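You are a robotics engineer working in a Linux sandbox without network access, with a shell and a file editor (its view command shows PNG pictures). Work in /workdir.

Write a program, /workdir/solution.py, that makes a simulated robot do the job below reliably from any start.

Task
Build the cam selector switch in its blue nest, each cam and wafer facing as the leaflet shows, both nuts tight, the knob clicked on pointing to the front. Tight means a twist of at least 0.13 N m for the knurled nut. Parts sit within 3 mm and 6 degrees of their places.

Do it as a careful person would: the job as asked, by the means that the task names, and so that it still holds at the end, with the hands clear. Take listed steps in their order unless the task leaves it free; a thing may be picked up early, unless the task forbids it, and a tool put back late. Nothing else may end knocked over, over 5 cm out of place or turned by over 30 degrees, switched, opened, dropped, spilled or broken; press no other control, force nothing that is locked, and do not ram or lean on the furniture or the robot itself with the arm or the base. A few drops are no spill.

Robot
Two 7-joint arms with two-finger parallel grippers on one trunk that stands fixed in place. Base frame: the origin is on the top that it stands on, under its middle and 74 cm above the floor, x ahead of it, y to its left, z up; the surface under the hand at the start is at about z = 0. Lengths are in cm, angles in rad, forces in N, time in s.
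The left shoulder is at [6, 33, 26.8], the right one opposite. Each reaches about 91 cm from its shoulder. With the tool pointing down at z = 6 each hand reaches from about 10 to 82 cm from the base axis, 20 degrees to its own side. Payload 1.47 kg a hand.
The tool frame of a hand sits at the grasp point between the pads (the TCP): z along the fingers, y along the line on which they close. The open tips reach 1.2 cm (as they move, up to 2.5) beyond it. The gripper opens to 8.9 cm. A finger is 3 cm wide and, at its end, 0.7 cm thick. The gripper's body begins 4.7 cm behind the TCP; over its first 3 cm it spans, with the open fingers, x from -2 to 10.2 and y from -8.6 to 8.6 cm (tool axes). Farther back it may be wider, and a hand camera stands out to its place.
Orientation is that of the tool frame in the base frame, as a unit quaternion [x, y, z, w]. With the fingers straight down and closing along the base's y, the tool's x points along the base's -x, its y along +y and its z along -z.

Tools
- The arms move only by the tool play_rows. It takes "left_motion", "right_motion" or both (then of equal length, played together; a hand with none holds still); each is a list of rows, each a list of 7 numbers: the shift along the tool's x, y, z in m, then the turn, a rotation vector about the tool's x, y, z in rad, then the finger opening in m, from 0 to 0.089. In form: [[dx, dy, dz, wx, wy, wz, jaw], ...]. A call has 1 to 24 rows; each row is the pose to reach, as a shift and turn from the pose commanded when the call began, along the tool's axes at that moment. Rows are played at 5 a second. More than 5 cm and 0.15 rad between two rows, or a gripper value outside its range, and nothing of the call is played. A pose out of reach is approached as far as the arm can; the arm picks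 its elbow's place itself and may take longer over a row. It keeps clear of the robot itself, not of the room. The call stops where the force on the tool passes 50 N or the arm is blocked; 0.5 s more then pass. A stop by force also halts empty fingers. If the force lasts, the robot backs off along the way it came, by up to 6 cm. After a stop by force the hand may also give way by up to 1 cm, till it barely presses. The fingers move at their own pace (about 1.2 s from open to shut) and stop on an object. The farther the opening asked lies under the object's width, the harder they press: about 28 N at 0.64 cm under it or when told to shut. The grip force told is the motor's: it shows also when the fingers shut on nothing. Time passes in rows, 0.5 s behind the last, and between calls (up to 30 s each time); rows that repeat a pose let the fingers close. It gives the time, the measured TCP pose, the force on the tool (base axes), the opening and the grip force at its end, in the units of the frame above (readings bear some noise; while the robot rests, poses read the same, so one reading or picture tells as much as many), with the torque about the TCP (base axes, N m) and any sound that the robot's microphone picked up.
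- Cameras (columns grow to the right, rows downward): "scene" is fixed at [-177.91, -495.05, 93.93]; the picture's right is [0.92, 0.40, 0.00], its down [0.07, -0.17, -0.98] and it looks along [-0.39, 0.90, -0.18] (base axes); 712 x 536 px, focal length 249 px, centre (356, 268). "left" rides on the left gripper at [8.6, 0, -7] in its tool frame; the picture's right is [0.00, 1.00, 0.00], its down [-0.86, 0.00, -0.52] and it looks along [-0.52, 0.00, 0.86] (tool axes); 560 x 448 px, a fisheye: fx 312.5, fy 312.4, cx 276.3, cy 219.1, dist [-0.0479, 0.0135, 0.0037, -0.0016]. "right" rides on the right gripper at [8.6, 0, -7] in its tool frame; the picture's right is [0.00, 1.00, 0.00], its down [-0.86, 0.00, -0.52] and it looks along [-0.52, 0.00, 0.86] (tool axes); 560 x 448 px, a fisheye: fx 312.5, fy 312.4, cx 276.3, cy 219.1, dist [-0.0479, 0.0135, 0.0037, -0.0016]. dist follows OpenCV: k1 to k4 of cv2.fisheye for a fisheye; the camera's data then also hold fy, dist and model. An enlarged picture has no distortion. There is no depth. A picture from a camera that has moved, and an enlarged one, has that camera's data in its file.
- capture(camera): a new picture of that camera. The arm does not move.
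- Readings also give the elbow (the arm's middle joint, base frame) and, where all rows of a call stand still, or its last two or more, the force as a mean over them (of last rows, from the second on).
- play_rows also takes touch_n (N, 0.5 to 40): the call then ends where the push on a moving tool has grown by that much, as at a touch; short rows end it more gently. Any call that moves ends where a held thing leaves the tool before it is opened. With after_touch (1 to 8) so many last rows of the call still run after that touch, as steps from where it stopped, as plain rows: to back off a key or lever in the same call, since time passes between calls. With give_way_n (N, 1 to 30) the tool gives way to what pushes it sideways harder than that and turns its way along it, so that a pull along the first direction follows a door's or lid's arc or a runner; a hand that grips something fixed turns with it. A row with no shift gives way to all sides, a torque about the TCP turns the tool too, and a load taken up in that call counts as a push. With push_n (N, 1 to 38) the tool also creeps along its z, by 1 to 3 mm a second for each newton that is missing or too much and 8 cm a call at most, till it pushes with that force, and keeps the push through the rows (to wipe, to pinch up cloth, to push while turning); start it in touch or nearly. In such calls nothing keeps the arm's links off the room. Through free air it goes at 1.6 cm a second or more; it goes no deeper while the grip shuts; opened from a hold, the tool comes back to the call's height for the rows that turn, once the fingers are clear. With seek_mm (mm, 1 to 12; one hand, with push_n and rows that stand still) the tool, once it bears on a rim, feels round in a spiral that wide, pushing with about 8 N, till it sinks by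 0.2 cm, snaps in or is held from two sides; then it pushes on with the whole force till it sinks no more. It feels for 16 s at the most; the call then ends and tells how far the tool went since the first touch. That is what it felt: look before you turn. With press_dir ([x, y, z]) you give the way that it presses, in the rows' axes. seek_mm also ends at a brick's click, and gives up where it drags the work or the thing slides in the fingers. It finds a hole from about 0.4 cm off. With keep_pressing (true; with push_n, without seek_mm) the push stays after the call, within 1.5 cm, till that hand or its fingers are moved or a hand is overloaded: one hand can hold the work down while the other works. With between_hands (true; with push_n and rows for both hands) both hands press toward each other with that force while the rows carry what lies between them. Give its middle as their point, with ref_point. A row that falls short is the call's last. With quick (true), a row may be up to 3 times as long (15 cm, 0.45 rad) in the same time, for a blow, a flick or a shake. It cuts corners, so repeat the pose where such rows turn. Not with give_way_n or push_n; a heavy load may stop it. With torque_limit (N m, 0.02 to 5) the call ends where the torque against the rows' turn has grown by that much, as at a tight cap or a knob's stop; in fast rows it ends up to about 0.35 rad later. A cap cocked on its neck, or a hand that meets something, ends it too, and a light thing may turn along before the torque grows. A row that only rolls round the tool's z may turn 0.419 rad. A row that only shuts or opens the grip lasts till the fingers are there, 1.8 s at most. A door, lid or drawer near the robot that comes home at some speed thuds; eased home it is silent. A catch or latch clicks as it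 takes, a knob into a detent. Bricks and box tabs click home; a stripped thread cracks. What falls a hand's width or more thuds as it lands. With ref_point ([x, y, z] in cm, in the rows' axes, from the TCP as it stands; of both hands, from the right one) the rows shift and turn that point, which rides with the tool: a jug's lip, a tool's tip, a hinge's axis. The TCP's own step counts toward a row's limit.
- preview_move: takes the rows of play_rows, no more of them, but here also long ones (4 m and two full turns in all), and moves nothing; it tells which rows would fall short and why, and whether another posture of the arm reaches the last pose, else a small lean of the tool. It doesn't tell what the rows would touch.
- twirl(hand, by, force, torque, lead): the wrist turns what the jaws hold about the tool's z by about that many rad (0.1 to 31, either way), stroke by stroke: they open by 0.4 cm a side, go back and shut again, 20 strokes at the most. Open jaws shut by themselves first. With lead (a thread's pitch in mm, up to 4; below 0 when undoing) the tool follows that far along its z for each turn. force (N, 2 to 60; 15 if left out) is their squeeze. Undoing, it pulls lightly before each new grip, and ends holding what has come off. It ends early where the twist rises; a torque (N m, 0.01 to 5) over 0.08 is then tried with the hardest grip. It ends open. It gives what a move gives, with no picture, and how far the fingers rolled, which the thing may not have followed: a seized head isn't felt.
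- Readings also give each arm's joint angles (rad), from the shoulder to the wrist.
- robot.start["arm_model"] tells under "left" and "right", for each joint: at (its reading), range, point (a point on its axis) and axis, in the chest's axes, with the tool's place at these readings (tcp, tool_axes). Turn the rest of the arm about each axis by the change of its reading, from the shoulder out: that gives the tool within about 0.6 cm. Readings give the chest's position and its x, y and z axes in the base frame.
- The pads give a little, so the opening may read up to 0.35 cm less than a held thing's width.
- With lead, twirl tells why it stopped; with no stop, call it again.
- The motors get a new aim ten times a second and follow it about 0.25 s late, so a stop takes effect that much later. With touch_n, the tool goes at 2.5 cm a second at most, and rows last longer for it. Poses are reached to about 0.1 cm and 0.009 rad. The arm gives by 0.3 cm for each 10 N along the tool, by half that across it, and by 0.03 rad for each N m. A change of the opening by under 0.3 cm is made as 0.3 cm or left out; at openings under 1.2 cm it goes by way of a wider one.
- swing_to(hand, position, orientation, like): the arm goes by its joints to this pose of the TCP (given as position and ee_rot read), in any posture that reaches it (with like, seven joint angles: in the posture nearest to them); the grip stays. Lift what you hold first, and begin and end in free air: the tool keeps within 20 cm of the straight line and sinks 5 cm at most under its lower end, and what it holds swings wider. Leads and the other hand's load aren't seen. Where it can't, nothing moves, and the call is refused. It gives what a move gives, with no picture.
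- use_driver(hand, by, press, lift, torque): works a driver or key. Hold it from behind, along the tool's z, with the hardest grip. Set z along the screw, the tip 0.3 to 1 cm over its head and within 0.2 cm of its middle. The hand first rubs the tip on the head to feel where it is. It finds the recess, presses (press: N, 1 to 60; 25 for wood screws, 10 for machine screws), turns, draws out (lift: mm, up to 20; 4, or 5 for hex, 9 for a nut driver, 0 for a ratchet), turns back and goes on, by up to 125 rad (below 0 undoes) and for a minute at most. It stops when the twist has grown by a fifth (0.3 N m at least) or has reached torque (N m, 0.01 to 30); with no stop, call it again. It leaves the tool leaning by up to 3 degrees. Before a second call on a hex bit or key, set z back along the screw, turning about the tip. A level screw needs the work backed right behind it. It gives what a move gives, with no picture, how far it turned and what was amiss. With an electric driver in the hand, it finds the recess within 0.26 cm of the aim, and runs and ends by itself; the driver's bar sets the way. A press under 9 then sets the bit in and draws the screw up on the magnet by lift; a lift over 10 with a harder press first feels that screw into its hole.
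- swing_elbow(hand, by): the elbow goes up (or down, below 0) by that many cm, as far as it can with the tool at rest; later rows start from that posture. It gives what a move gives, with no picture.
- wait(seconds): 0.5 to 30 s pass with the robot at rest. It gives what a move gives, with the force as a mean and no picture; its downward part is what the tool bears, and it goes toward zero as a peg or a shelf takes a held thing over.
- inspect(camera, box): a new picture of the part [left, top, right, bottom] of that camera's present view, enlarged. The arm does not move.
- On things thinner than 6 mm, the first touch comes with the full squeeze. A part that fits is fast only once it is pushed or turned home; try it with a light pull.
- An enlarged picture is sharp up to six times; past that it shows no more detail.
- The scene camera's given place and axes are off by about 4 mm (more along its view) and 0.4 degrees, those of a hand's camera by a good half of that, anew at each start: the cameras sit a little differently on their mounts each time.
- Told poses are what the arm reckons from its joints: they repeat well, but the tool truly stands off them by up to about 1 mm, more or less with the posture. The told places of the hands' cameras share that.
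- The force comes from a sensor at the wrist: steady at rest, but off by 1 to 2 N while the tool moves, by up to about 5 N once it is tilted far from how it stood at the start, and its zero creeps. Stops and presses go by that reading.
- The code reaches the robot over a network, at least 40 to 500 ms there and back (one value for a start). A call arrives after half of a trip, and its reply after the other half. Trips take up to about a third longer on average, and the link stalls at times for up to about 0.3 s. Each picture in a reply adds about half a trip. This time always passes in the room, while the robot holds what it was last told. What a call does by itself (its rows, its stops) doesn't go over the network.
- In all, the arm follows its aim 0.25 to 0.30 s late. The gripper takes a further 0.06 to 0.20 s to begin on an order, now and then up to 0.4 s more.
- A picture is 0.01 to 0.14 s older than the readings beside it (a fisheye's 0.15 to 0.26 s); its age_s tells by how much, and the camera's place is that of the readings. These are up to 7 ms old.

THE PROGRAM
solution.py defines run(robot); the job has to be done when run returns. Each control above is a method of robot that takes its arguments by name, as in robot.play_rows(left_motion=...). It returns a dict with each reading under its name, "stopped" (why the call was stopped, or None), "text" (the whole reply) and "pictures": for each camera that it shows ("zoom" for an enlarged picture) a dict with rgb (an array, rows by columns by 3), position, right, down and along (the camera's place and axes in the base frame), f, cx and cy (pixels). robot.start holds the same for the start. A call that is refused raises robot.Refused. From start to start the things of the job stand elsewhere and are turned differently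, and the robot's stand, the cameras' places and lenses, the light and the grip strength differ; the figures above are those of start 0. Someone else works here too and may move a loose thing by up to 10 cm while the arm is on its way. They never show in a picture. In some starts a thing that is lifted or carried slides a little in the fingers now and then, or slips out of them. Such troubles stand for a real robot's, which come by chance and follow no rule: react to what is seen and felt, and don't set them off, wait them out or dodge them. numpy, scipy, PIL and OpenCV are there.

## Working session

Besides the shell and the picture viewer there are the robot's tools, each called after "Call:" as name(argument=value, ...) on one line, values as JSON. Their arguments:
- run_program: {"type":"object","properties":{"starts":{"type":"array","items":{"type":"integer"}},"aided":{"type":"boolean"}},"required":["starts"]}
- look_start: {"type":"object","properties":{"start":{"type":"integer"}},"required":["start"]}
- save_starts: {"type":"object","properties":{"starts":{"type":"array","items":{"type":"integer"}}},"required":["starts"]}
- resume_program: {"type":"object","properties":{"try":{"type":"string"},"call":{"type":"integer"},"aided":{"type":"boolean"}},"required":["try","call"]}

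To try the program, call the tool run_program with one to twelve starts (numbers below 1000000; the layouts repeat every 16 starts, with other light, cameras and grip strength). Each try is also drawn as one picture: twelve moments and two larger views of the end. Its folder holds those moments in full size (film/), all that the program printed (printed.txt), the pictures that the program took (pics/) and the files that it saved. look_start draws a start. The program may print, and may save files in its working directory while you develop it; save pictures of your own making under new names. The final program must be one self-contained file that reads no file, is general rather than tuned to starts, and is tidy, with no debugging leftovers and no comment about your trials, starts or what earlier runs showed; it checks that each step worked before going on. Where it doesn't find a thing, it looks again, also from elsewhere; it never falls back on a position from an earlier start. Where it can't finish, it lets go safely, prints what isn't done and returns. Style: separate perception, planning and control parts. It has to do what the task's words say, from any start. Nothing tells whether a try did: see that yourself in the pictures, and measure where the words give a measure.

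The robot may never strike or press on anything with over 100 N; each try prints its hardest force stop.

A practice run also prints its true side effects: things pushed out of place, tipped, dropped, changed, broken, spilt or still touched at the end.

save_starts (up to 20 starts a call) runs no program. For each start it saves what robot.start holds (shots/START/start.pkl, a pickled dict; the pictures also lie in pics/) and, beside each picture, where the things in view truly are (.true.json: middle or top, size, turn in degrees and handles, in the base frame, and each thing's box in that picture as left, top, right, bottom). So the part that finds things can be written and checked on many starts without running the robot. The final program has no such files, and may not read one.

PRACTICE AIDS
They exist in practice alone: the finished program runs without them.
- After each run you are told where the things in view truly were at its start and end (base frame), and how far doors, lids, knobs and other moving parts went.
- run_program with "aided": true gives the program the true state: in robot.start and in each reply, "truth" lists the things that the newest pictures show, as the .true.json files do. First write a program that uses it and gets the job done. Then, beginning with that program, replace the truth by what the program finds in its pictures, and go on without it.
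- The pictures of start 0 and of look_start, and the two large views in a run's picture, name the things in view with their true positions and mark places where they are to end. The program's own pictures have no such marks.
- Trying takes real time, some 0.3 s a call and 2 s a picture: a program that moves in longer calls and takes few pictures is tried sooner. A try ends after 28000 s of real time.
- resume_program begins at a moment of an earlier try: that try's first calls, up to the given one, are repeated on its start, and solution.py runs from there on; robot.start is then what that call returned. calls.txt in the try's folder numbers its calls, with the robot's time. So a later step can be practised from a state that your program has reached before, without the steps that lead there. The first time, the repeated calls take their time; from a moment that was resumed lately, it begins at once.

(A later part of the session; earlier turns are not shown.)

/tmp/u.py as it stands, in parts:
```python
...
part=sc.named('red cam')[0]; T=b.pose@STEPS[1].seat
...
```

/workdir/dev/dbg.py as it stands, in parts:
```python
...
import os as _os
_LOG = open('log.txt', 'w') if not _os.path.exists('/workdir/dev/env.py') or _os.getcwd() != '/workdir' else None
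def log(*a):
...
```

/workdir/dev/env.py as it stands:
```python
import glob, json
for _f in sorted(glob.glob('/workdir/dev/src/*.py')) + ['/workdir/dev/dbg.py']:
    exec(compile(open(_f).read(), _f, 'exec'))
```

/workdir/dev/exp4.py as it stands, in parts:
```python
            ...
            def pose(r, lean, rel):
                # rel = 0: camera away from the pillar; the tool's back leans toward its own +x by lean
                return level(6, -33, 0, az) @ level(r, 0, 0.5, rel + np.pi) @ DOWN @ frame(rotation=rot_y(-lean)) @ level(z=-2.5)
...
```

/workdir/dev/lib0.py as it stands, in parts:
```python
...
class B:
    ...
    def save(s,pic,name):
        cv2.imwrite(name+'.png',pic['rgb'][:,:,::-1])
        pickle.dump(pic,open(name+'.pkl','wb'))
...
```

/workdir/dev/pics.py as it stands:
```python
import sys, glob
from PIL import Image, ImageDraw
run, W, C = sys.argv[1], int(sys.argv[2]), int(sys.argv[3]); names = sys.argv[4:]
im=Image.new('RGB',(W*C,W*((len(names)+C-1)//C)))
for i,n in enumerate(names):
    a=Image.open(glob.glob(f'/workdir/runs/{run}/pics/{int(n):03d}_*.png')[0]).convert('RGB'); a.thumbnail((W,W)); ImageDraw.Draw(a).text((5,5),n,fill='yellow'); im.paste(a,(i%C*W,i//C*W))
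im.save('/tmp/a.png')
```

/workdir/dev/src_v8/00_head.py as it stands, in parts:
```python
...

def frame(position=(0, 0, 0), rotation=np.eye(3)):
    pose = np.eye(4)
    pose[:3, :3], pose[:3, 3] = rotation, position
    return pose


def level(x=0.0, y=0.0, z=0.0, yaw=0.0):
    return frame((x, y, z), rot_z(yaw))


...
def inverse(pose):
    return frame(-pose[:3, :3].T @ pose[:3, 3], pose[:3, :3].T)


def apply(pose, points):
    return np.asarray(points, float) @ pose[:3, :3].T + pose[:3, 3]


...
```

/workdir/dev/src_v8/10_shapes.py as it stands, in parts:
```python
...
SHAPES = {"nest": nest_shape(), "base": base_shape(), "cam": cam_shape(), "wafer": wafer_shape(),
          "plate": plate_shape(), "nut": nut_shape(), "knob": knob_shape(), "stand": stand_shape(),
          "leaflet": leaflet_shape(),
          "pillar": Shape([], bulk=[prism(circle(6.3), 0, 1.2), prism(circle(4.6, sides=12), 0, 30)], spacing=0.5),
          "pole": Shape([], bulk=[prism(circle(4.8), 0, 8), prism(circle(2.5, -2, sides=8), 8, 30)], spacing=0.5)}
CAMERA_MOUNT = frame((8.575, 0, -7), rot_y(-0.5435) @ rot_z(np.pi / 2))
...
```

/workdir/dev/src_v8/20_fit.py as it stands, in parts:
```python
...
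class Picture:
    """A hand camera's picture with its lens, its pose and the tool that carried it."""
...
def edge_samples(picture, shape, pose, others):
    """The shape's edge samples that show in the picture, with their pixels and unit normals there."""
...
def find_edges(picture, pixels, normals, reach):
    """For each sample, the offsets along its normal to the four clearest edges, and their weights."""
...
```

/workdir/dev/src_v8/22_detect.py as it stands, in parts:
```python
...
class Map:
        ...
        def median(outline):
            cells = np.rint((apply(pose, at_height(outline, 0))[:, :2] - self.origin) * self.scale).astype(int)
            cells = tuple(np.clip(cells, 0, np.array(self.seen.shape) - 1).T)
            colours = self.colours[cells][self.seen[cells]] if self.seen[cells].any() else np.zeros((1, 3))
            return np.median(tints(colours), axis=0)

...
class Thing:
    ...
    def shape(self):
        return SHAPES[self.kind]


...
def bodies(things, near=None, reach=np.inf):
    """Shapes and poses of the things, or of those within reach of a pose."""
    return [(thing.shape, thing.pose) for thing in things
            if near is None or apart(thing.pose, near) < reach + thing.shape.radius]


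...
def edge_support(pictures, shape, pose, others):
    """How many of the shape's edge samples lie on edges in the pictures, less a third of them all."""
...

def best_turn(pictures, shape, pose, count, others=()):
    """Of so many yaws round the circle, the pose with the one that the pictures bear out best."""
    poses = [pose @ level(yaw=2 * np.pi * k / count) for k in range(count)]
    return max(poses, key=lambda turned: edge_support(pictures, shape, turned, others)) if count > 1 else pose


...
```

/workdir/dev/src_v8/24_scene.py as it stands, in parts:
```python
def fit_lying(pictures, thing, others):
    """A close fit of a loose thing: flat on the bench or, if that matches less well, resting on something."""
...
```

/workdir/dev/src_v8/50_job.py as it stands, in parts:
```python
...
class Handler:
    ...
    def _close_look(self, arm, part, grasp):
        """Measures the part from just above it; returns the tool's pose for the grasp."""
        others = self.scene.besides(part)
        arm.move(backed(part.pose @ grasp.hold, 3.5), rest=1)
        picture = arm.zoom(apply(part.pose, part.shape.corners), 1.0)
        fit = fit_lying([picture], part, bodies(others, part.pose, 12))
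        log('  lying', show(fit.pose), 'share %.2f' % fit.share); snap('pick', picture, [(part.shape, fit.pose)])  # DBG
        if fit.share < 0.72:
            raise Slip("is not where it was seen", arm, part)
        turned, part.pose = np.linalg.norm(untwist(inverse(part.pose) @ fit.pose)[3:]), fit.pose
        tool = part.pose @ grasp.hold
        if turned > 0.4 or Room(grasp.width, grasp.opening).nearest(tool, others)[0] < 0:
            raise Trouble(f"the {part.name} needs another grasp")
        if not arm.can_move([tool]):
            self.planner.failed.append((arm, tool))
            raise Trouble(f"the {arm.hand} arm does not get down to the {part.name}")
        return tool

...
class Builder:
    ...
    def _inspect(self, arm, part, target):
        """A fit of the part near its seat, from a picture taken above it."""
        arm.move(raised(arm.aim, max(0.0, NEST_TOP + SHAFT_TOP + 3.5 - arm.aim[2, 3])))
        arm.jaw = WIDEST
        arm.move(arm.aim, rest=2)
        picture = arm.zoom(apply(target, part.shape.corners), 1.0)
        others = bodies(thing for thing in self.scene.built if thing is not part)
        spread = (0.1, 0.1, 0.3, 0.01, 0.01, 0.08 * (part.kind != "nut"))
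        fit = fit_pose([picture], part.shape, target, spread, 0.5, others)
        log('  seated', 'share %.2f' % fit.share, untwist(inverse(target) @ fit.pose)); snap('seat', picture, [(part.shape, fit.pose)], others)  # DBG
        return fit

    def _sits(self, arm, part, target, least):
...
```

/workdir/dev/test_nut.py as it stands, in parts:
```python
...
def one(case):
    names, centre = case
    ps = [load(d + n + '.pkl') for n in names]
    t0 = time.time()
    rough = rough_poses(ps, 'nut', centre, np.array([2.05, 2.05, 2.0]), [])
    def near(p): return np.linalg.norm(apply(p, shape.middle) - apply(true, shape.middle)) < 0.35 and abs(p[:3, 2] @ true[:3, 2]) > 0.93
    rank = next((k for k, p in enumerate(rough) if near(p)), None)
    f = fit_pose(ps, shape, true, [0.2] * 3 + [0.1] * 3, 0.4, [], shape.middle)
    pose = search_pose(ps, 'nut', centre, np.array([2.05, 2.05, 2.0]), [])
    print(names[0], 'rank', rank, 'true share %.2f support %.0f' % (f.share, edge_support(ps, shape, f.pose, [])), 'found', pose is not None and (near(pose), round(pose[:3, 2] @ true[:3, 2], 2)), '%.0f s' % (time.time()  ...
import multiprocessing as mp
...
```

View /tmp/end.png

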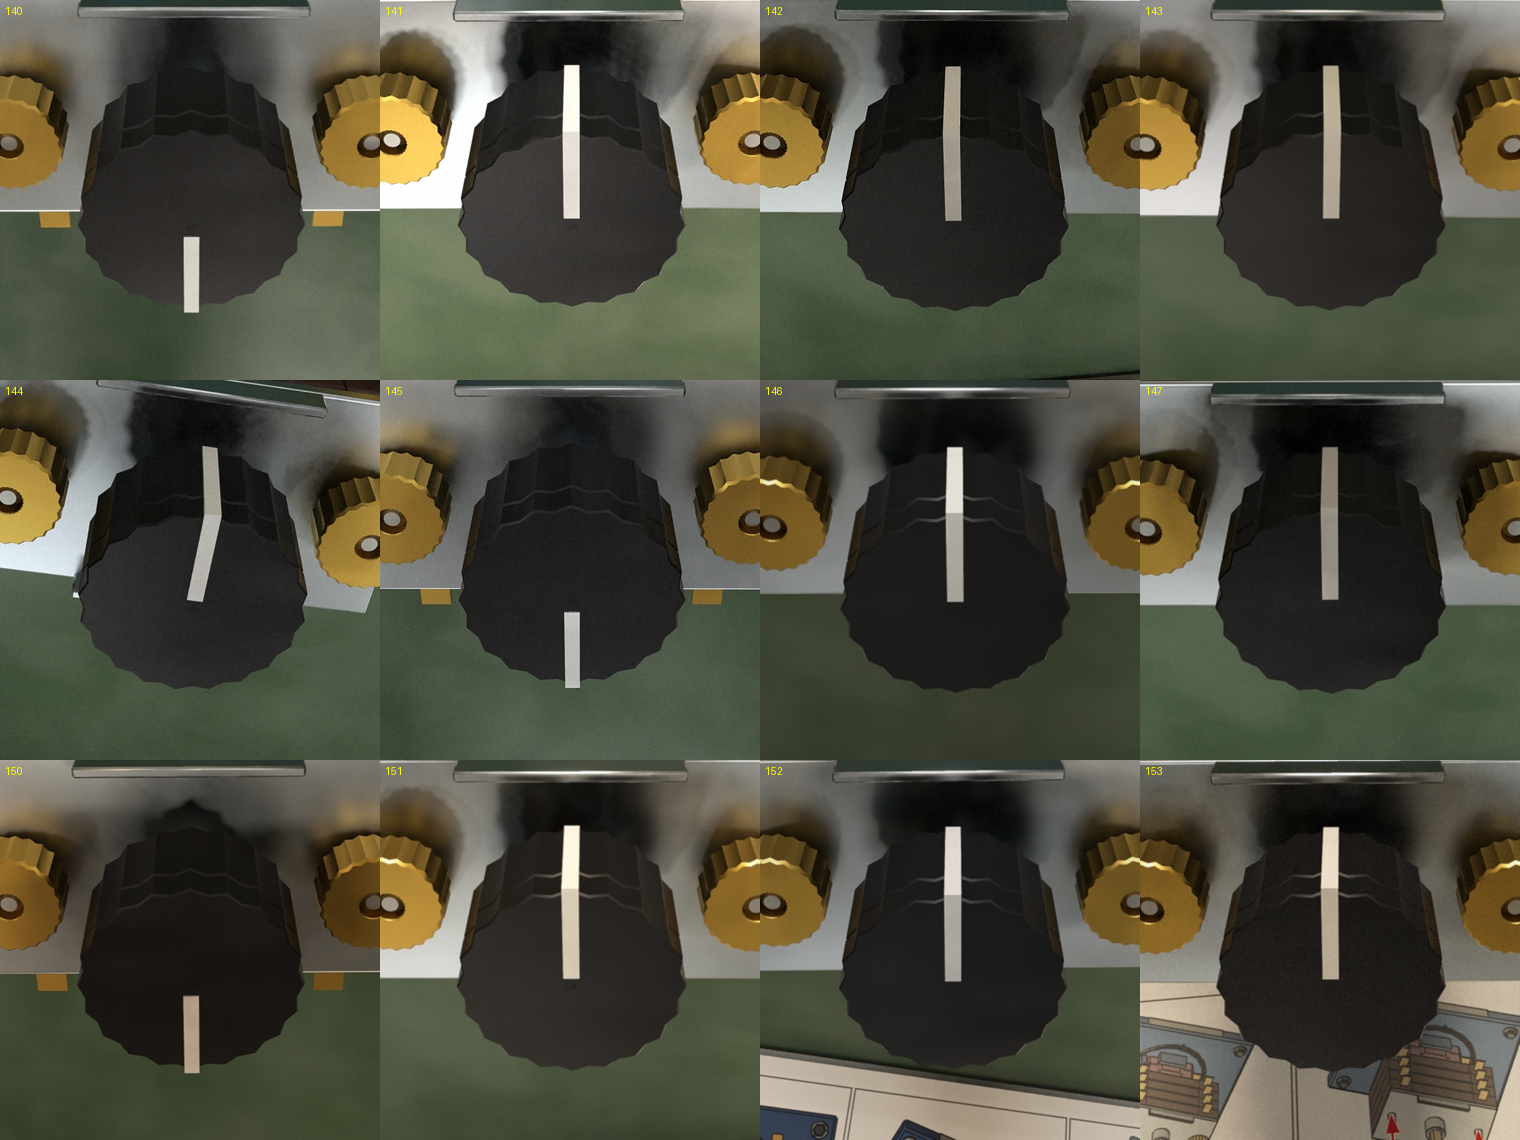

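```bash
cd /workdir; python3 - <<'EOF'
import glob
from PIL import Image, ImageDraw
W=380; S=[(143,391),(143,404),(143,426),(143,437),(150,490),(150,500),(150,506),(150,533),(153,517),(153,534),(153,599),(153,611)]
im=Image.new('RGB',(W*4,W*3))
for i,(s,n) in enumerate(S):
    a=Image.open(glob.glob(f'runs/061_start{s}/pics/{n:03d}_*.png')[0]).convert('RGB'); a.thumbnail((W,W)); ImageDraw.Draw(a).text((5,5),f'{s}/{n}',fill='yellow'); im.paste(a,(i%4*W,i//4*W))
im.save('/tmp/a.png')
EOF
cmp solution.py runs/061_start153/solution.py && echo unchanged; grep -c "DBG\|open(" solution.py
```

```text
unchanged
0
```

View /tmp/a.png

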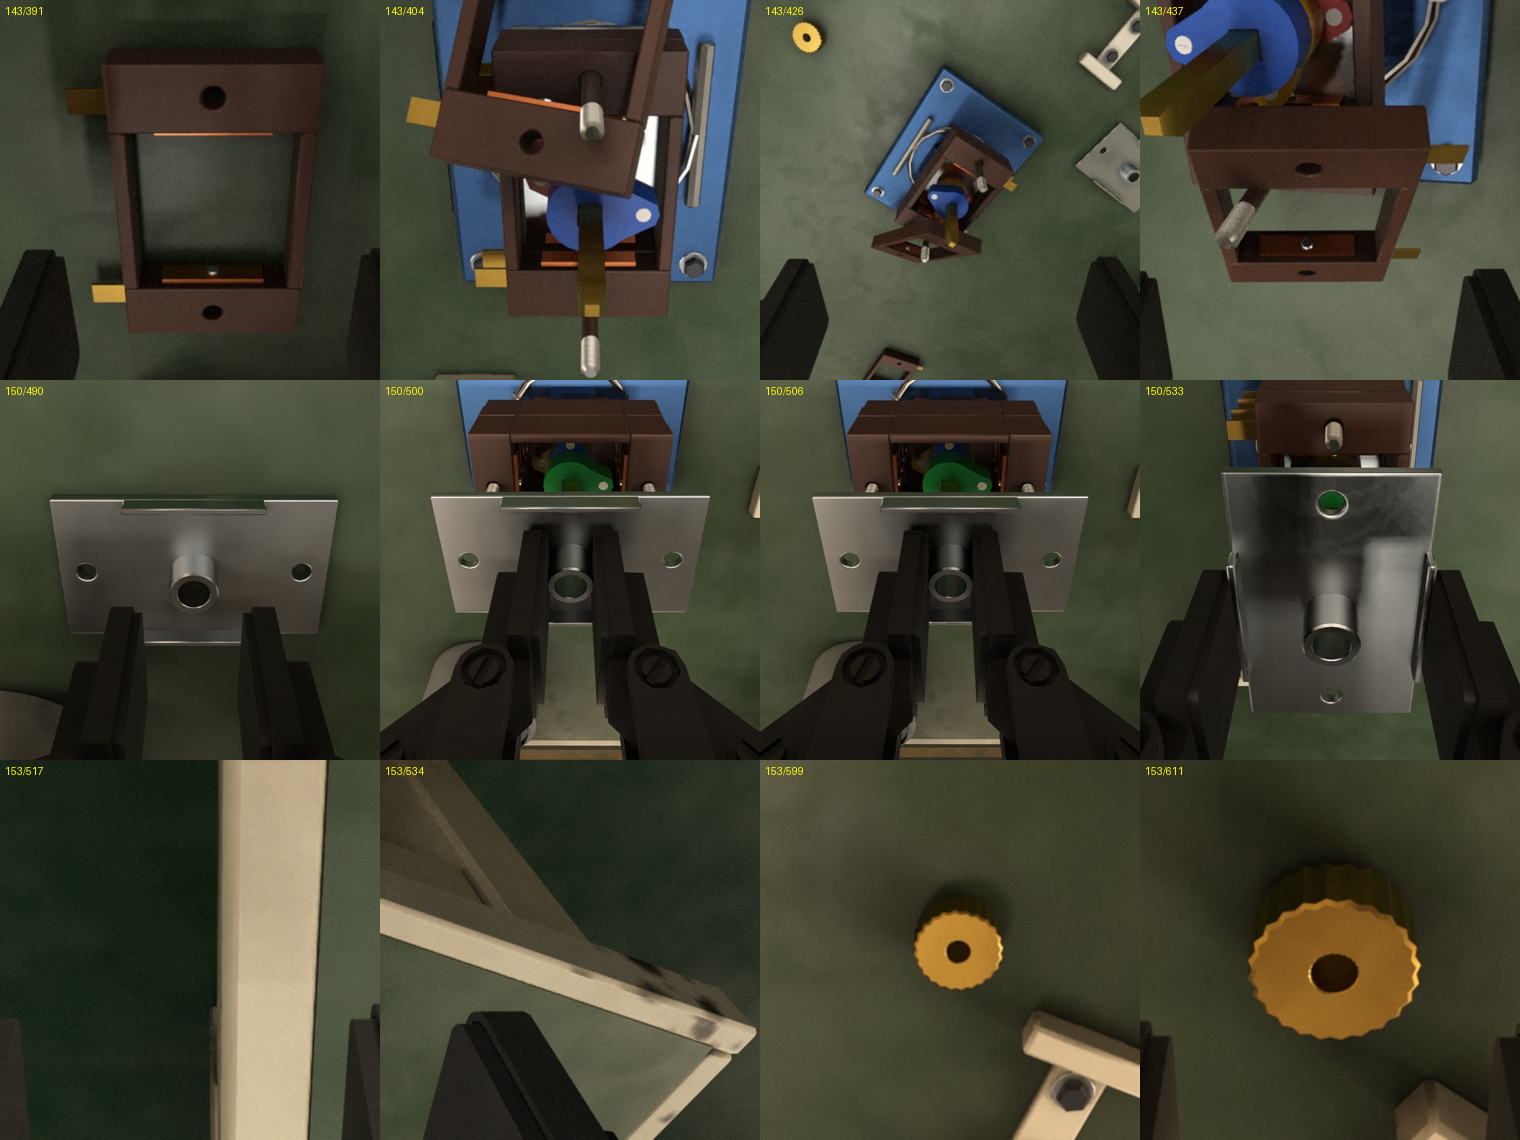

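```bash
cd /workdir; sed -n '508,528p' runs/061_start153/calls.txt; cat > /tmp/false.py <<'EOF'
import sys, json, glob
exec(open('/workdir/dev/env.py').read())
from PIL import Image
def load(run,n,op):
    f=glob.glob(f'runs/{run}/pics/{n:03d}_zoom.json')[0]
    d=json.load(open(f)); d['rgb']=np.array(Image.open(f[:-4]+'png').convert('RGB'))
    tool=frame(d['position'],np.c_[d['right'],d['down'],d['along']])@inverse(CAMERA_MOUNT)
    return Picture(d,tool,op,np.eye(4))
for n in (517,611,444):
    p=load('061_start153',n,2.94)
    rows,cols=p.rgb.shape[:2]
    ray=p.pose[:3,:3]@np.array([(cols/2-p.data['cx'])/p.data['f'],(rows/2-p.data['cy'])/p.data['f'],1])
    c=p.pose[:3,3]+ray*(0.54-p.pose[2,3])/ray[2]
    t=Thing('nut','nut',level(c[0],c[1],0))
    fit=fit_lying([p],t,[])
    N=len(edge_samples(p,t.shape,fit.pose,[])[1])
    print(n,'tool',p.tool[:3,3].round(1),'spot',c.round(1),'fit',fit.pose[:3,3].round(2),'share %.2f'%fit.share,'samples',N,'support %.0f'%edge_support([p],t.shape,fit.pose,[]))
EOF
python3 /tmp/false.py; cat dev/dbg.py | head -60; python3 dev/pics.py 061_start153 560 3 517 525 528 531 25 30 2>&1 | tail -1; python3 dev/pics.py 061_start153 560 3 517 525 528 531 27 30
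```

```text
508 811.0 s inspect
509 816.4 s swing_to
510 817.2 s play_rows
511 817.3 s inspect
512 826.0 s swing_to
513 826.8 s play_rows
514 826.9 s inspect
515 830.0 s swing_to
516 830.8 s play_rows
517 830.9 s inspect
518 836.2 s swing_to
519 837.0 s play_rows
520 837.1 s inspect
521 870.7 s swing_to
522 871.5 s play_rows
523 871.6 s capture
524 873.3 s swing_to
525 874.1 s play_rows
526 874.2 s capture
527 877.4 s swing_to
528 878.2 s play_rows
517 tool [ 17.1 -68.6   6.3] spot [ 16.8 -68.7   0.5] fit [ 16.73 -69.32   0.  ] share 0.89 samples 141 support 4
611 tool [ 29.9 -21.7   6.2] spot [ 29.7 -21.7   0.5] fit [ 29.69 -21.79   0.02] share 1.00 samples 141 support 75
444 tool [ 34.3 -12.9   6.4] spot [ 34.6 -12.8   0.5] fit [ 34.58 -12.93   0.01] share 1.00 samples 141 support 82
import pickle as _pk
np.set_printoptions(precision=3, suppress=True, linewidth=160)
def keep(pic, name, **extra):
    _pk.dump(dict(data=pic.data, tool=pic.tool, opening=pic.opening, correction=inverse(pic.told) @ pic.pose, **extra), open(name + '.pkl', 'wb'))
def load(name):
    d = _pk.load(open(name, 'rb')); p = Picture(d['data'], d['tool'], d['opening'], d['correction']); p.extra = d; return p
def overlay(pic, items, others=(), scale=1):
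    im = cv2.resize(pic.data['rgb'][:, :, ::-1].copy(), None, fx=scale, fy=scale, interpolation=cv2.INTER_CUBIC)
    for k, (shape, pose) in enumerate(items):
        pts, px, n = edge_samples(pic, shape, pose, others)
        for u in px:
            cv2.circle(im, tuple(((u + 0.5) * scale * 16 - 8).round().astype(int)), 14, [(255, 0, 255), (0, 255, 255), (255, 255, 0)][k % 3], -1, cv2.LINE_AA, 4)
    return im
def tile(ims, cols, path):
    h = max(i.shape[0] for i in ims); w = max(i.shape[1] for i in ims)
    W = np.zeros((h * ((len(ims) + cols - 1) // cols), w * cols, 3), np.uint8)
    for k, i in enumerate(ims): W[k // cols * h:k // cols * h + i.shape[0], k % cols * w:k % cols * w + i.shape[1]] = i
    cv2.imwrite(path, W)
def show(pose):
    if pose[2, 2] < -0.3: pose = pose @ DOWN
    return '[%.3f %.3f %.3f | yaw %.2f tilt %.2f %.2f]' % (*pose[:3, 3], np.degrees(yaw_of(pose)), np.degrees(pose[0, 2]), np.degrees(pose[1, 2]))
import os as _os
_LOG = open('log.txt', 'w') if not _os.path.exists('/workdir/dev/env.py') or _os.getcwd() != '/workdir' else None
def log(*a):
    if _LOG: print(*a, file=_LOG, flush=True)
_SNAPS = [0]
def snap(name, pic, items, others=()):
    _SNAPS[0] += 1; name = 's%03d_%s' % (_SNAPS[0], name); log('     snap', name)
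    oth = [o for o in others if not any(o[1] is i[1] for i in items)]
    im = cv2.resize(pic.data['rgb'][:, :, ::-1].copy(), None, fx=1, fy=1)
    for k, (shape, pose) in enumerate(items):
        pts, px, n = edge_samples(pic, shape, pose, [o for o in others if o[1] is not pose])
        for u in px: cv2.circle(im, tuple((u * 16).round().astype(int)), 14, [(255, 0, 255), (0, 255, 255), (255, 255, 0)][k % 3], -1, cv2.LINE_AA, 4)
    cv2.imwrite(name + '.jpg', im, [cv2.IMWRITE_JPEG_QUALITY, 92])
    nm = {id(v): k for k, v in SHAPES.items()}
    keep(pic, name, items=[(nm[id(s)], p) for s, p in items], others=[(nm[id(s)], p) for s, p in others])
IndexError: list index out of range
```

View /tmp/a.png

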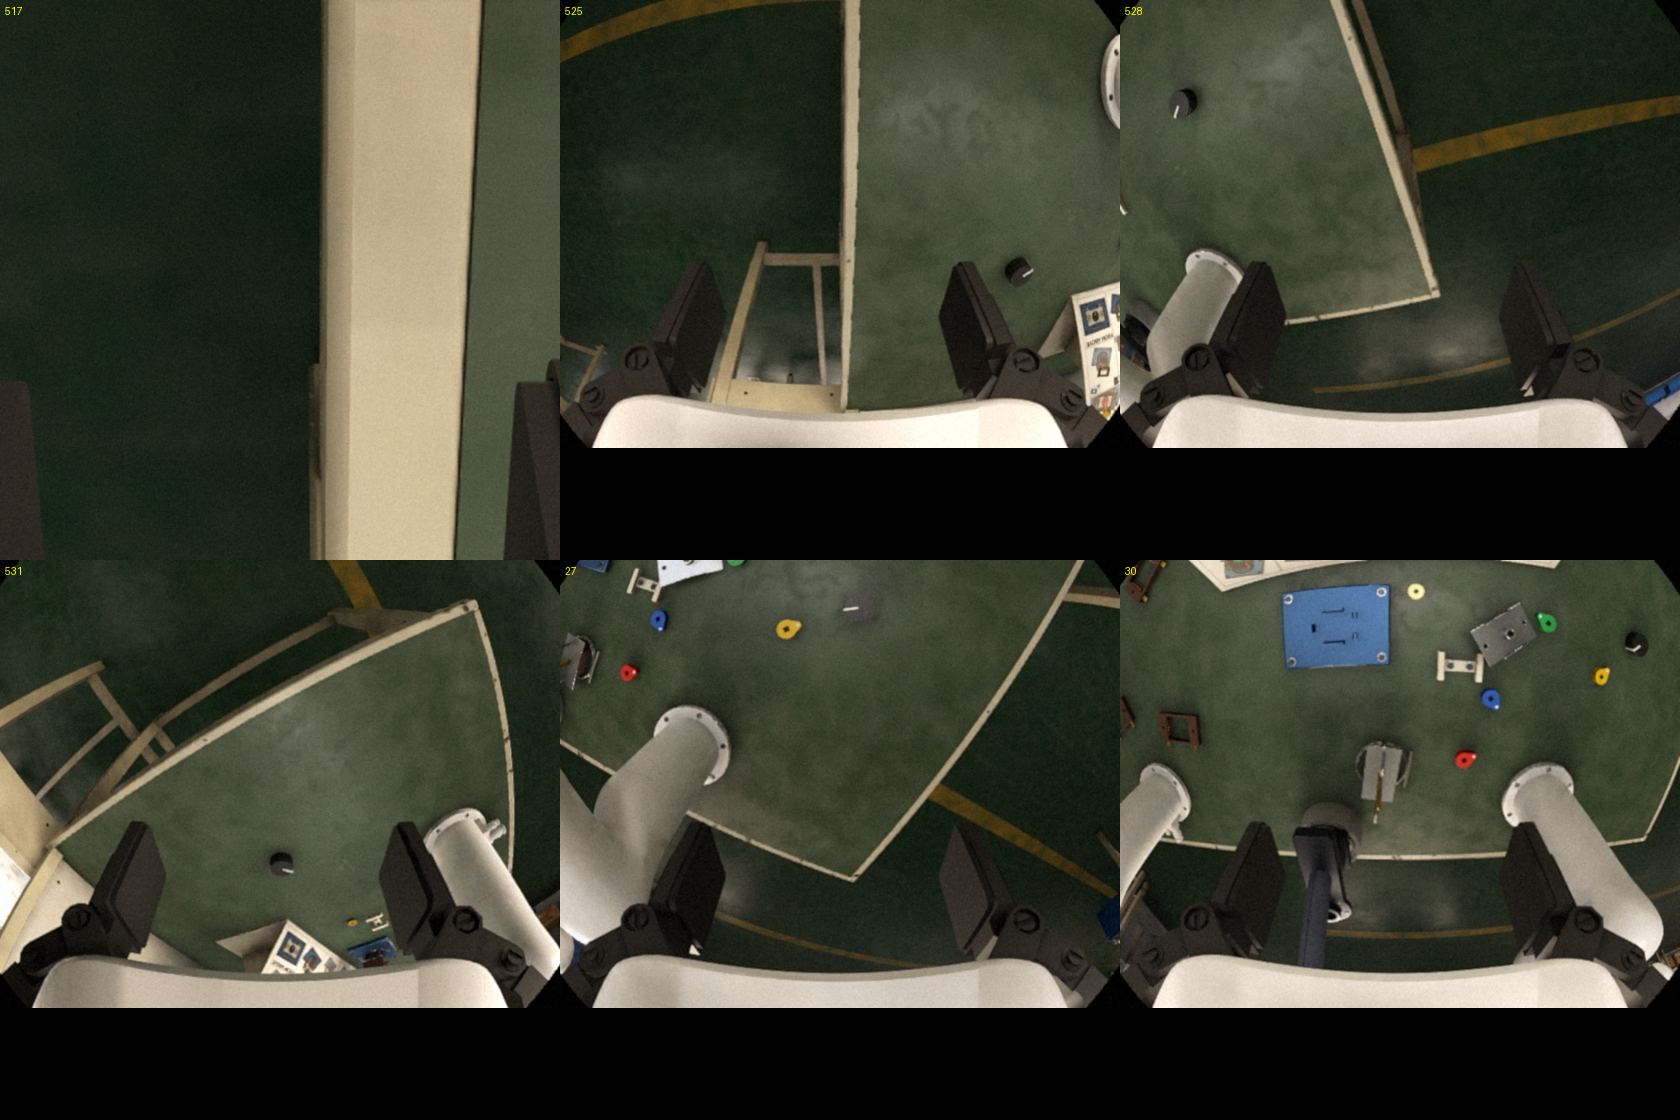

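```bash
cd /workdir; ls -d runs/0[4-6]* | sed 's/_start.*//' | sort | uniq -c | tr '\n' ' '; echo; ls runs/*/s*_pick.pkl 2>/dev/null | wc -l; ls runs/*/s*_seat.pkl 2>/dev/null | wc -l; ls runs/*/s*_pick.pkl | cut -d/ -f2 | sort | uniq -c | tr '\n' ' '; du -sh runs
```

```text
      1 runs/040       1 runs/041       1 runs/042       1 runs/043       1 runs/044       1 runs/045       1 runs/046       1 runs/047       1 runs/048       1 runs/049       8 runs/050       6 runs/051      10 runs/052       1 runs/053       1 runs/054       1 runs/055       1 runs/056       1 runs/057       1 runs/058       2 runs/059      12 runs/060      12 runs/061 
1018
584
      4 014_start0      13 015_start0       6 015_start6       1 015_start8       8 015_start9      17 020_start32      27 021_start33      12 021_start35       1 021_start36       1 021_start38      27 021_start40      26 021_start41      17 026_start49       2 026_start50      17 026_start51      19 026_start52      16 026_start53      20 026_start54      17 026_start55      17 026_start56      16 026_start57      17 026_start58      14 026_start59      16 026_start60      16 027_start61      18 027_start62      20 027_start63      18 027_start64       4 027_start66      17 027_start68      18 027_start70      16 027_start74      13 030_start80      12 030_start81      29 030_start82      17 030_start83      23 030_start85      22 030_start87      18 030_start88      15 030_start89      14 030_start91      16 030_start92       2 041_start80       1 042_start82      17 043_start82       1 044_start81       1 045_start83       2 046_start89       3 047_start87       4 048_start82       2 049_start81      16 050_start100      16 050_start101      18 050_start102      14 050_start103      19 050_start96      19 050_start97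      16 050_start98      20 050_start99      39 051_start104      13 051_start105      20 051_start106      22 051_start107      42 051_start108      24 051_start109       1 053_start108       1 054_start105       4 055_start108       1 056_start107       2 057_start106       4 058_start109      27 059_start122      10 059_start123 11G	runs
```

```bash
cd /workdir; cat > /tmp/clar.py <<'EOF'
import sys, glob, pickle, re
exec(open('/workdir/dev/env.py').read())
out=[]
for f in sorted(glob.glob(f'runs/0[2-5]*/s*_{sys.argv[1]}.pkl')):
    if int(f[5:8])<26: continue
    try: p=load(f)
    except Exception as e: continue
    kind,pose=p.extra['items'][0]; others=[(SHAPES[k],q) for k,q in p.extra['others']]
    shape=SHAPES[kind]
    _,px,nm=edge_samples(p,shape,pose,others)
    if len(px)<10: continue
    scale=p.data['f']/np.linalg.norm(p.pose[:3,3]-apply(pose,shape.middle))
    off,w=find_edges(p,px,nm,max(5,0.08*scale))
    near=np.abs(off)<max(2,0.04*scale)
    share=((near&(w>0)).any(1)).mean()
    clar=(w*near).max(1).mean()
    # the same outline shifted aside: what grain alone gives
    sup=edge_support([p],shape,pose,others)/len(px)
    g=np.median(np.abs(p.rgb-cv2.GaussianBlur(p.rgb,(0,0),2)))
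    out.append((kind,share,clar,sup,g,len(px),f))
pickle.dump(out,open(f'/tmp/clar_{sys.argv[1]}.pkl','wb'))
EOF
python3 /tmp/clar.py pick & python3 /tmp/clar.py seat & wait
python3 - <<'EOF'
import pickle, numpy as np
for w,least in (('pick',0.72),('seat',0.6)):
    o=pickle.load(open(f'/tmp/clar_{w}.pkl','rb')); print('==',w,len(o))
    for k in sorted({r[0] for r in o}):
        r=sorted([x for x in o if x[0]==k and x[1]>=least],key=lambda x:x[3])
        print(k,len(r),'support pct',np.percentile([x[3] for x in r],[0,2,10,50]).round(2))
        for x in r[:4]: print('    share %.2f clar %.2f sup %.2f grain %.2f n %d %s'%x[1:])
    print(' rejected:',sorted((round(x[3],2),round(x[1],2)) for x in o if x[1]<least)[::2])
EOF
```

```text
== pick 875
base 70 support pct [0.49 0.51 0.52 0.55]
    share 0.93 clar 0.86 sup 0.49 grain 1.27 n 644 runs/026_start56/s001_pick.pkl
    share 0.94 clar 0.90 sup 0.51 grain 1.61 n 707 runs/051_start107/s008_pick.pkl
    share 0.95 clar 0.90 sup 0.52 grain 0.92 n 749 runs/030_start91/s002_pick.pkl
    share 0.94 clar 0.90 sup 0.52 grain 0.65 n 708 runs/051_start109/s008_pick.pkl
cam 312 support pct [-0.09  0.07  0.53  0.66]
    share 0.80 clar 0.22 sup -0.09 grain 1.58 n 218 runs/051_start105/s431_pick.pkl
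    share 0.76 clar 0.30 sup 0.00 grain 1.31 n 228 runs/030_start85/s077_pick.pkl
    share 0.77 clar 0.32 sup 0.03 grain 1.50 n 222 runs/030_start85/s024_pick.pkl
    share 0.86 clar 0.37 sup 0.06 grain 1.51 n 231 runs/030_start85/s079_pick.pkl
knob 35 support pct [0.48 0.5  0.54 0.6 ]
    share 0.97 clar 0.84 sup 0.48 grain 0.66 n 230 runs/059_start122/s076_pick.pkl
    share 1.00 clar 0.87 sup 0.52 grain 1.08 n 230 runs/050_start102/s048_pick.pkl
    share 0.99 clar 0.90 sup 0.53 grain 1.49 n 216 runs/026_start54/s054_pick.pkl
    share 0.98 clar 0.90 sup 0.53 grain 0.53 n 257 runs/026_start55/s050_pick.pkl
nut 126 support pct [0.45 0.52 0.54 0.58]
    share 0.84 clar 0.75 sup 0.45 grain 0.65 n 182 runs/058_start109/s011_pick.pkl
    share 0.97 clar 0.85 sup 0.49 grain 0.73 n 144 runs/030_start82/s073_pick.pkl
    share 0.93 clar 0.86 sup 0.52 grain 1.25 n 144 runs/030_start82/s097_pick.pkl
    share 0.94 clar 0.85 sup 0.52 grain 0.58 n 235 runs/051_start104/s200_pick.pkl
plate 41 support pct [0.48 0.48 0.51 0.58]
    share 0.86 clar 0.78 sup 0.48 grain 0.57 n 362 runs/026_start60/s035_pick.pkl
    share 0.90 clar 0.80 sup 0.48 grain 1.39 n 369 runs/051_start108/s142_pick.pkl
    share 0.92 clar 0.84 sup 0.50 grain 0.67 n 366 runs/026_start59/s029_pick.pkl
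    share 0.91 clar 0.83 sup 0.50 grain 1.38 n 363 runs/051_start108/s148_pick.pkl
wafer 221 support pct [0.41 0.44 0.48 0.54]
    share 0.84 clar 0.74 sup 0.41 grain 0.89 n 480 runs/059_start122/s042_pick.pkl
    share 0.95 clar 0.77 sup 0.42 grain 1.34 n 480 runs/050_start99/s036_pick.pkl
    share 0.86 clar 0.76 sup 0.43 grain 0.88 n 482 runs/059_start122/s058_pick.pkl
    share 0.94 clar 0.78 sup 0.43 grain 1.35 n 476 runs/050_start99/s035_pick.pkl
 rejected: [(np.float64(-0.33), np.float64(0.0)), (np.float64(-0.32), np.float64(0.08)), (np.float64(-0.31), np.float64(0.04)), (np.float64(-0.28), np.float64(0.06)), (np.float64(-0.27), np.float64(0.41)), (np.float64(-0.26), np.float64(0.12)), (np.float64(-0.24), np.float64(0.21)), (np.float64(-0.24), np.float64(0.6)), (np.float64(-0.22), np.float64(0.25)), (np.float64(-0.17), np.float64(0.22)), (np.float64(-0.12), np.float64(0.69)), (np.float64(-0.09), np.float64(0.67)), (np.float64(-0.07), np.float64(0.37)), (np.float64(-0.04), np.float64(0.4)), (np.float64(-0.03), np.float64(0.38)), (np.float64(-0.02), np.float64(0.61)), (np.float64(-0.01), np.float64(0.47)), (np.float64(-0.0), np.float64(0.45)), (np.float64(-0.0), np.float64(0.68)), (np.float64(0.01), np.float64(0.49)), (np.float64(0.01), np.float64(0.72)), (np.float64(0.03), np.float64(0.51)), (np.float64(0.03), np.float64(0.57)), (np.float64(0.04), np.float64(0.44)), (np.float64(0.04), np.float64(0.7)), (np.float64(0.05), np.float64(0.68)), (np.float64(0.07), np.float64(0.49)), (np.float64(0.07), np.float64(0.56)), (np.float64(0.08), np.float64(0.51)), (np.float64(0.11), np.float64(0.56)), (np.float64(0.17), np.float64(0.57)), (np.float64(0.23), np.float64(0.61)), (np.float64(0.24), np.float64(0.71)), (np.float64(0.26), np.float64(0.69)), (np.float64(0.3), np.float64(0.69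))]
== seat 506
base 46 support pct [0.53 0.54 0.54 0.56]
    share 0.91 clar 0.86 sup 0.53 grain 0.89 n 721 runs/051_start104/s010_seat.pkl
    share 0.96 clar 0.93 sup 0.54 grain 0.67 n 708 runs/051_start106/s023_seat.pkl
    share 0.95 clar 0.92 sup 0.54 grain 1.78 n 706 runs/027_start74/s004_seat.pkl
    share 0.97 clar 0.93 sup 0.54 grain 1.15 n 706 runs/059_start122/s004_seat.pkl
cam 169 support pct [0.47 0.53 0.58 0.66]
    share 0.92 clar 0.80 sup 0.47 grain 0.76 n 124 runs/051_start104/s120_seat.pkl
    share 0.94 clar 0.83 sup 0.50 grain 1.43 n 172 runs/030_start85/s030_seat.pkl
    share 0.89 clar 0.83 sup 0.51 grain 1.14 n 135 runs/030_start80/s009_seat.pkl
    share 0.92 clar 0.87 sup 0.53 grain 1.08 n 166 runs/030_start87/s014_seat.pkl
knob 38 support pct [0.57 0.57 0.58 0.59]
    share 0.95 clar 0.90 sup 0.57 grain 0.75 n 230 runs/059_start122/s078_seat.pkl
    share 0.99 clar 0.93 sup 0.57 grain 1.26 n 203 runs/050_start96/s076_seat.pkl
    share 0.99 clar 0.96 sup 0.58 grain 0.91 n 216 runs/026_start60/s047_seat.pkl
    share 0.96 clar 0.92 sup 0.58 grain 0.70 n 270 runs/050_start100/s048_seat.pkl
nut 67 support pct [0.54 0.56 0.57 0.6 ]
    share 0.99 clar 0.89 sup 0.54 grain 0.69 n 144 runs/027_start61/s042_seat.pkl
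    share 0.99 clar 0.91 sup 0.56 grain 1.14 n 141 runs/027_start74/s042_seat.pkl
    share 1.00 clar 0.94 sup 0.57 grain 0.69 n 141 runs/059_start122/s075_seat.pkl
    share 0.98 clar 0.92 sup 0.57 grain 0.53 n 141 runs/050_start98/s039_seat.pkl
plate 31 support pct [0.53 0.54 0.55 0.61]
    share 0.90 clar 0.84 sup 0.53 grain 0.75 n 311 runs/050_start100/s039_seat.pkl
    share 0.92 clar 0.87 sup 0.54 grain 0.69 n 370 runs/026_start52/s075_seat.pkl
    share 0.91 clar 0.86 sup 0.54 grain 1.48 n 319 runs/051_start108/s150_seat.pkl
    share 0.95 clar 0.88 sup 0.55 grain 1.10 n 312 runs/051_start109/s116_seat.pkl
wafer 148 support pct [0.44 0.48 0.51 0.57]
    share 0.95 clar 0.81 sup 0.44 grain 1.56 n 412 runs/027_start62/s016_seat.pkl
    share 0.88 clar 0.82 sup 0.46 grain 0.75 n 418 runs/050_start100/s022_seat.pkl
    share 0.93 clar 0.84 sup 0.48 grain 0.73 n 424 runs/026_start51/s023_seat.pkl
    share 0.95 clar 0.84 sup 0.48 grain 1.42 n 418 runs/026_start52/s023_seat.pkl
 rejected: [(np.float64(-0.21), np.float64(0.15)), (np.float64(-0.01), np.float64(0.35)), (np.float64(0.1), np.float64(0.44)), (np.float64(0.25), np.float64(0.59))]
```

```bash
cd /workdir; python3 - <<'EOF'
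import pickle, numpy as np
from PIL import Image, ImageDraw
o=pickle.load(open('/tmp/clar_pick.pkl','rb'))
r=sorted([x for x in o if x[1]>=0.72 and x[3]<0.45 and x[0]=='cam'],key=lambda x:x[3])
print(len(r))
W=260; im=Image.new('RGB',(W*6,W*((len(r)+5)//6)))
for i,x in enumerate(r):
    a=Image.open(x[-1][:-3]+'jpg'); a.thumbnail((W,W)); ImageDraw.Draw(a).text((3,3),'%s\nshare %.2f sup %.2f'%(x[-1][5:-9],x[1],x[3]),fill='yellow'); im.paste(a,(i%6*W,i//6*W))
im.save('/tmp/a.png')
EOF
```

```text
30
```

View /tmp/a.png

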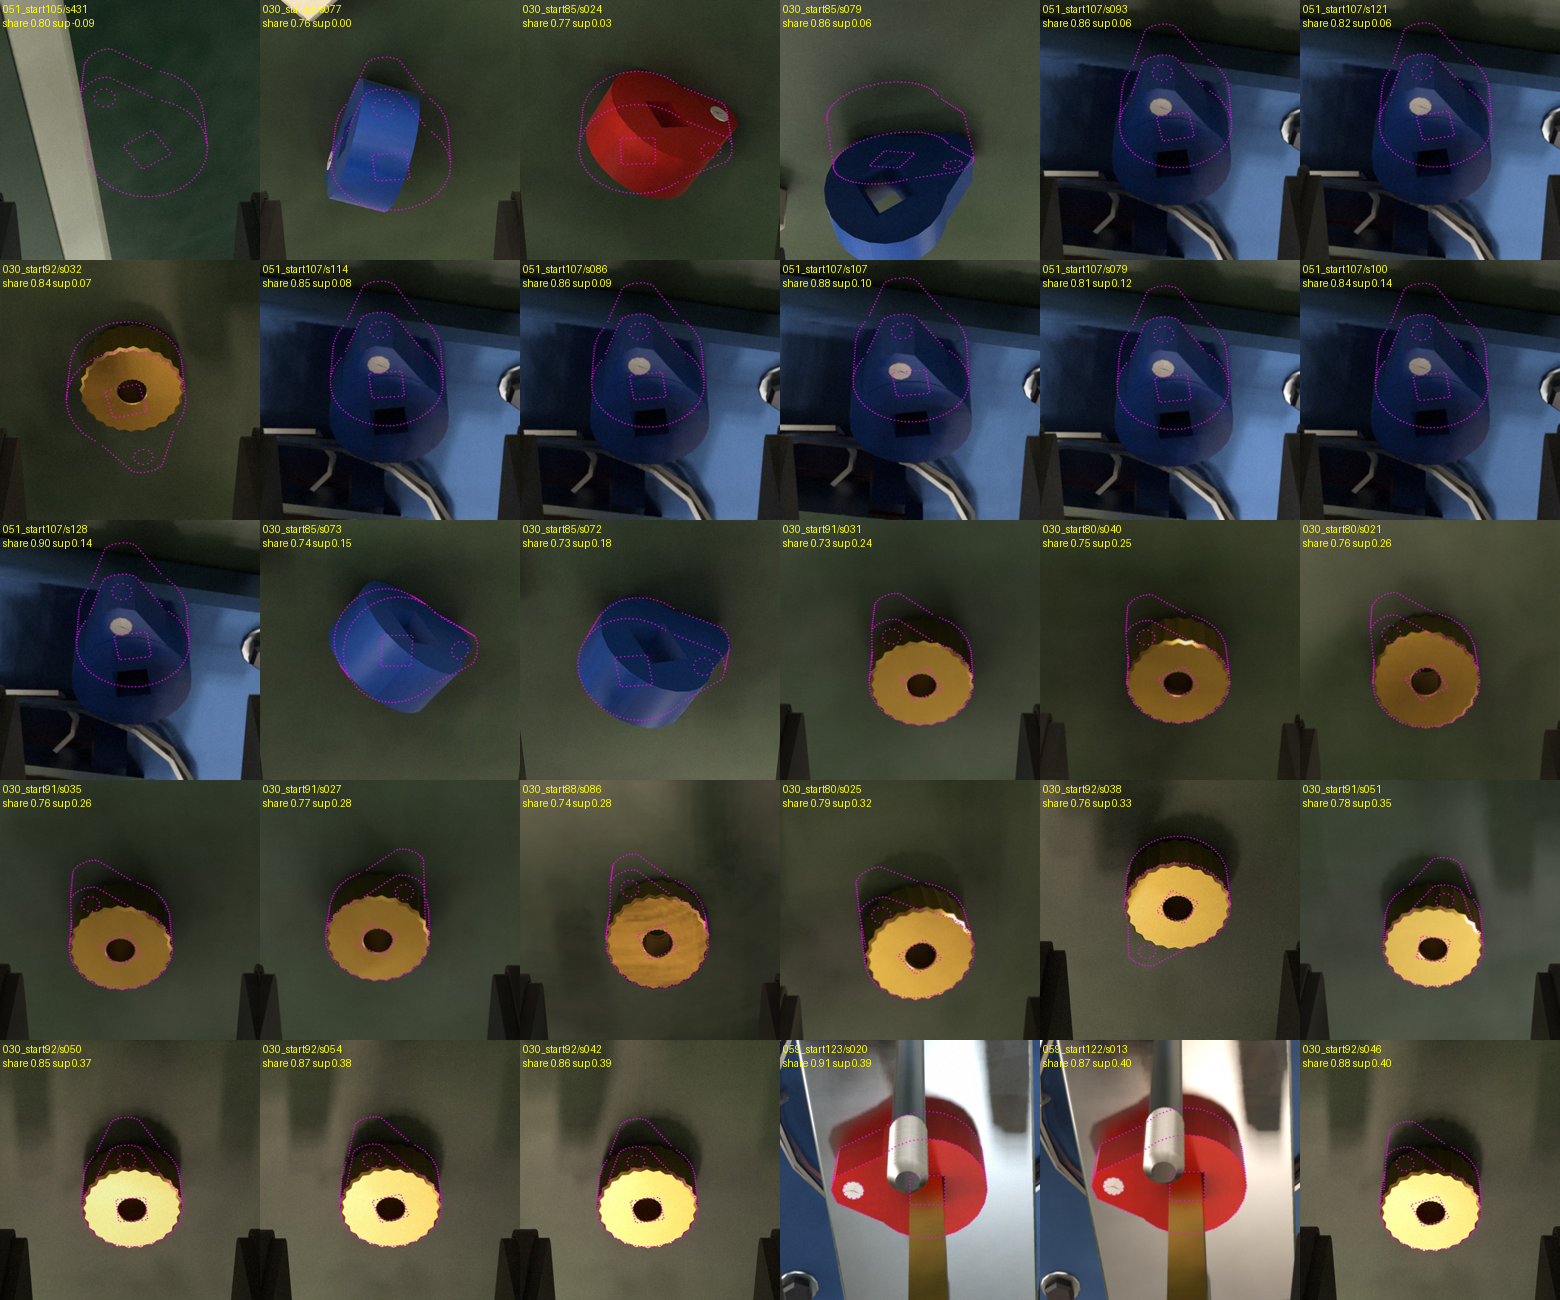

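```bash
cd /workdir; cp solution.py dev/solution_run061.py; python3 - <<'EOF'
def sub(path,a,b):
    s=open(path).read(); assert s.count(a)==1,(a,s.count(a)); open(path,'w').write(s.replace(a,b))
sub('dev/src/22_detect.py','''def best_turn(''','''def unless_faint(fit, picture, shape, others):
    """The fit, with no share if its edges are as faint as those that a picture's grain gives everywhere."""
    count = len(edge_samples(picture, shape, fit.pose, others)[0])
    return fit if edge_support([picture], shape, fit.pose, others) > 0.2 * count else replace(fit, share=0.0)


def best_turn(''')
sub('dev/src/50_job.py','''        fit = fit_lying([picture], part, bodies(others, part.pose, 12))
''','''        near = bodies(others, part.pose, 12)
        fit = unless_faint(fit_lying([picture], part, near), picture, part.shape, near)
''')
sub('dev/src/50_job.py','''[(part.shape, fit.pose)], others)  # DBG
        return fit
''','''[(part.shape, fit.pose)], others)  # DBG
        return unless_faint(fit, picture, part.shape, others)
''')
EOF
sed -i 's/fit=fit_lying(\[p\],t,\[\])/fit=unless_faint(fit_lying([p],t,[]),p,t.shape,[])/' /tmp/false.py; python3 /tmp/false.py
dev/build.sh final; diff dev/solution_run061.py solution.py; cp -r dev/src dev/src_v9
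```

```text
517 tool [ 17.1 -68.6   6.3] spot [ 16.8 -68.7   0.5] fit [ 16.73 -69.32   0.  ] share 0.00 samples 141 support 4
611 tool [ 29.9 -21.7   6.2] spot [ 29.7 -21.7   0.5] fit [ 29.69 -21.79   0.02] share 1.00 samples 141 support 75
444 tool [ 34.3 -12.9   6.4] spot [ 34.6 -12.8   0.5] fit [ 34.58 -12.93   0.01] share 1.00 samples 141 support 82
2250 solution.py
667a668,673
> def unless_faint(fit, picture, shape, others):
>     """The fit, with no share if its edges are as faint as those that a picture's grain gives everywhere."""
>     count = len(edge_samples(picture, shape, fit.pose, others)[0])
>     return fit if edge_support([picture], shape, fit.pose, others) > 0.2 * count else replace(fit, share=0.0)
> 
> 
1834c1840,1841
<         fit = fit_lying([picture], part, bodies(others, part.pose, 12))
---
>         near = bodies(others, part.pose, 12)
>         fit = unless_faint(fit_lying([picture], part, near), picture, part.shape, near)
2042c2049
<         return fit
---
>         return unless_faint(fit, picture, part.shape, others)
```

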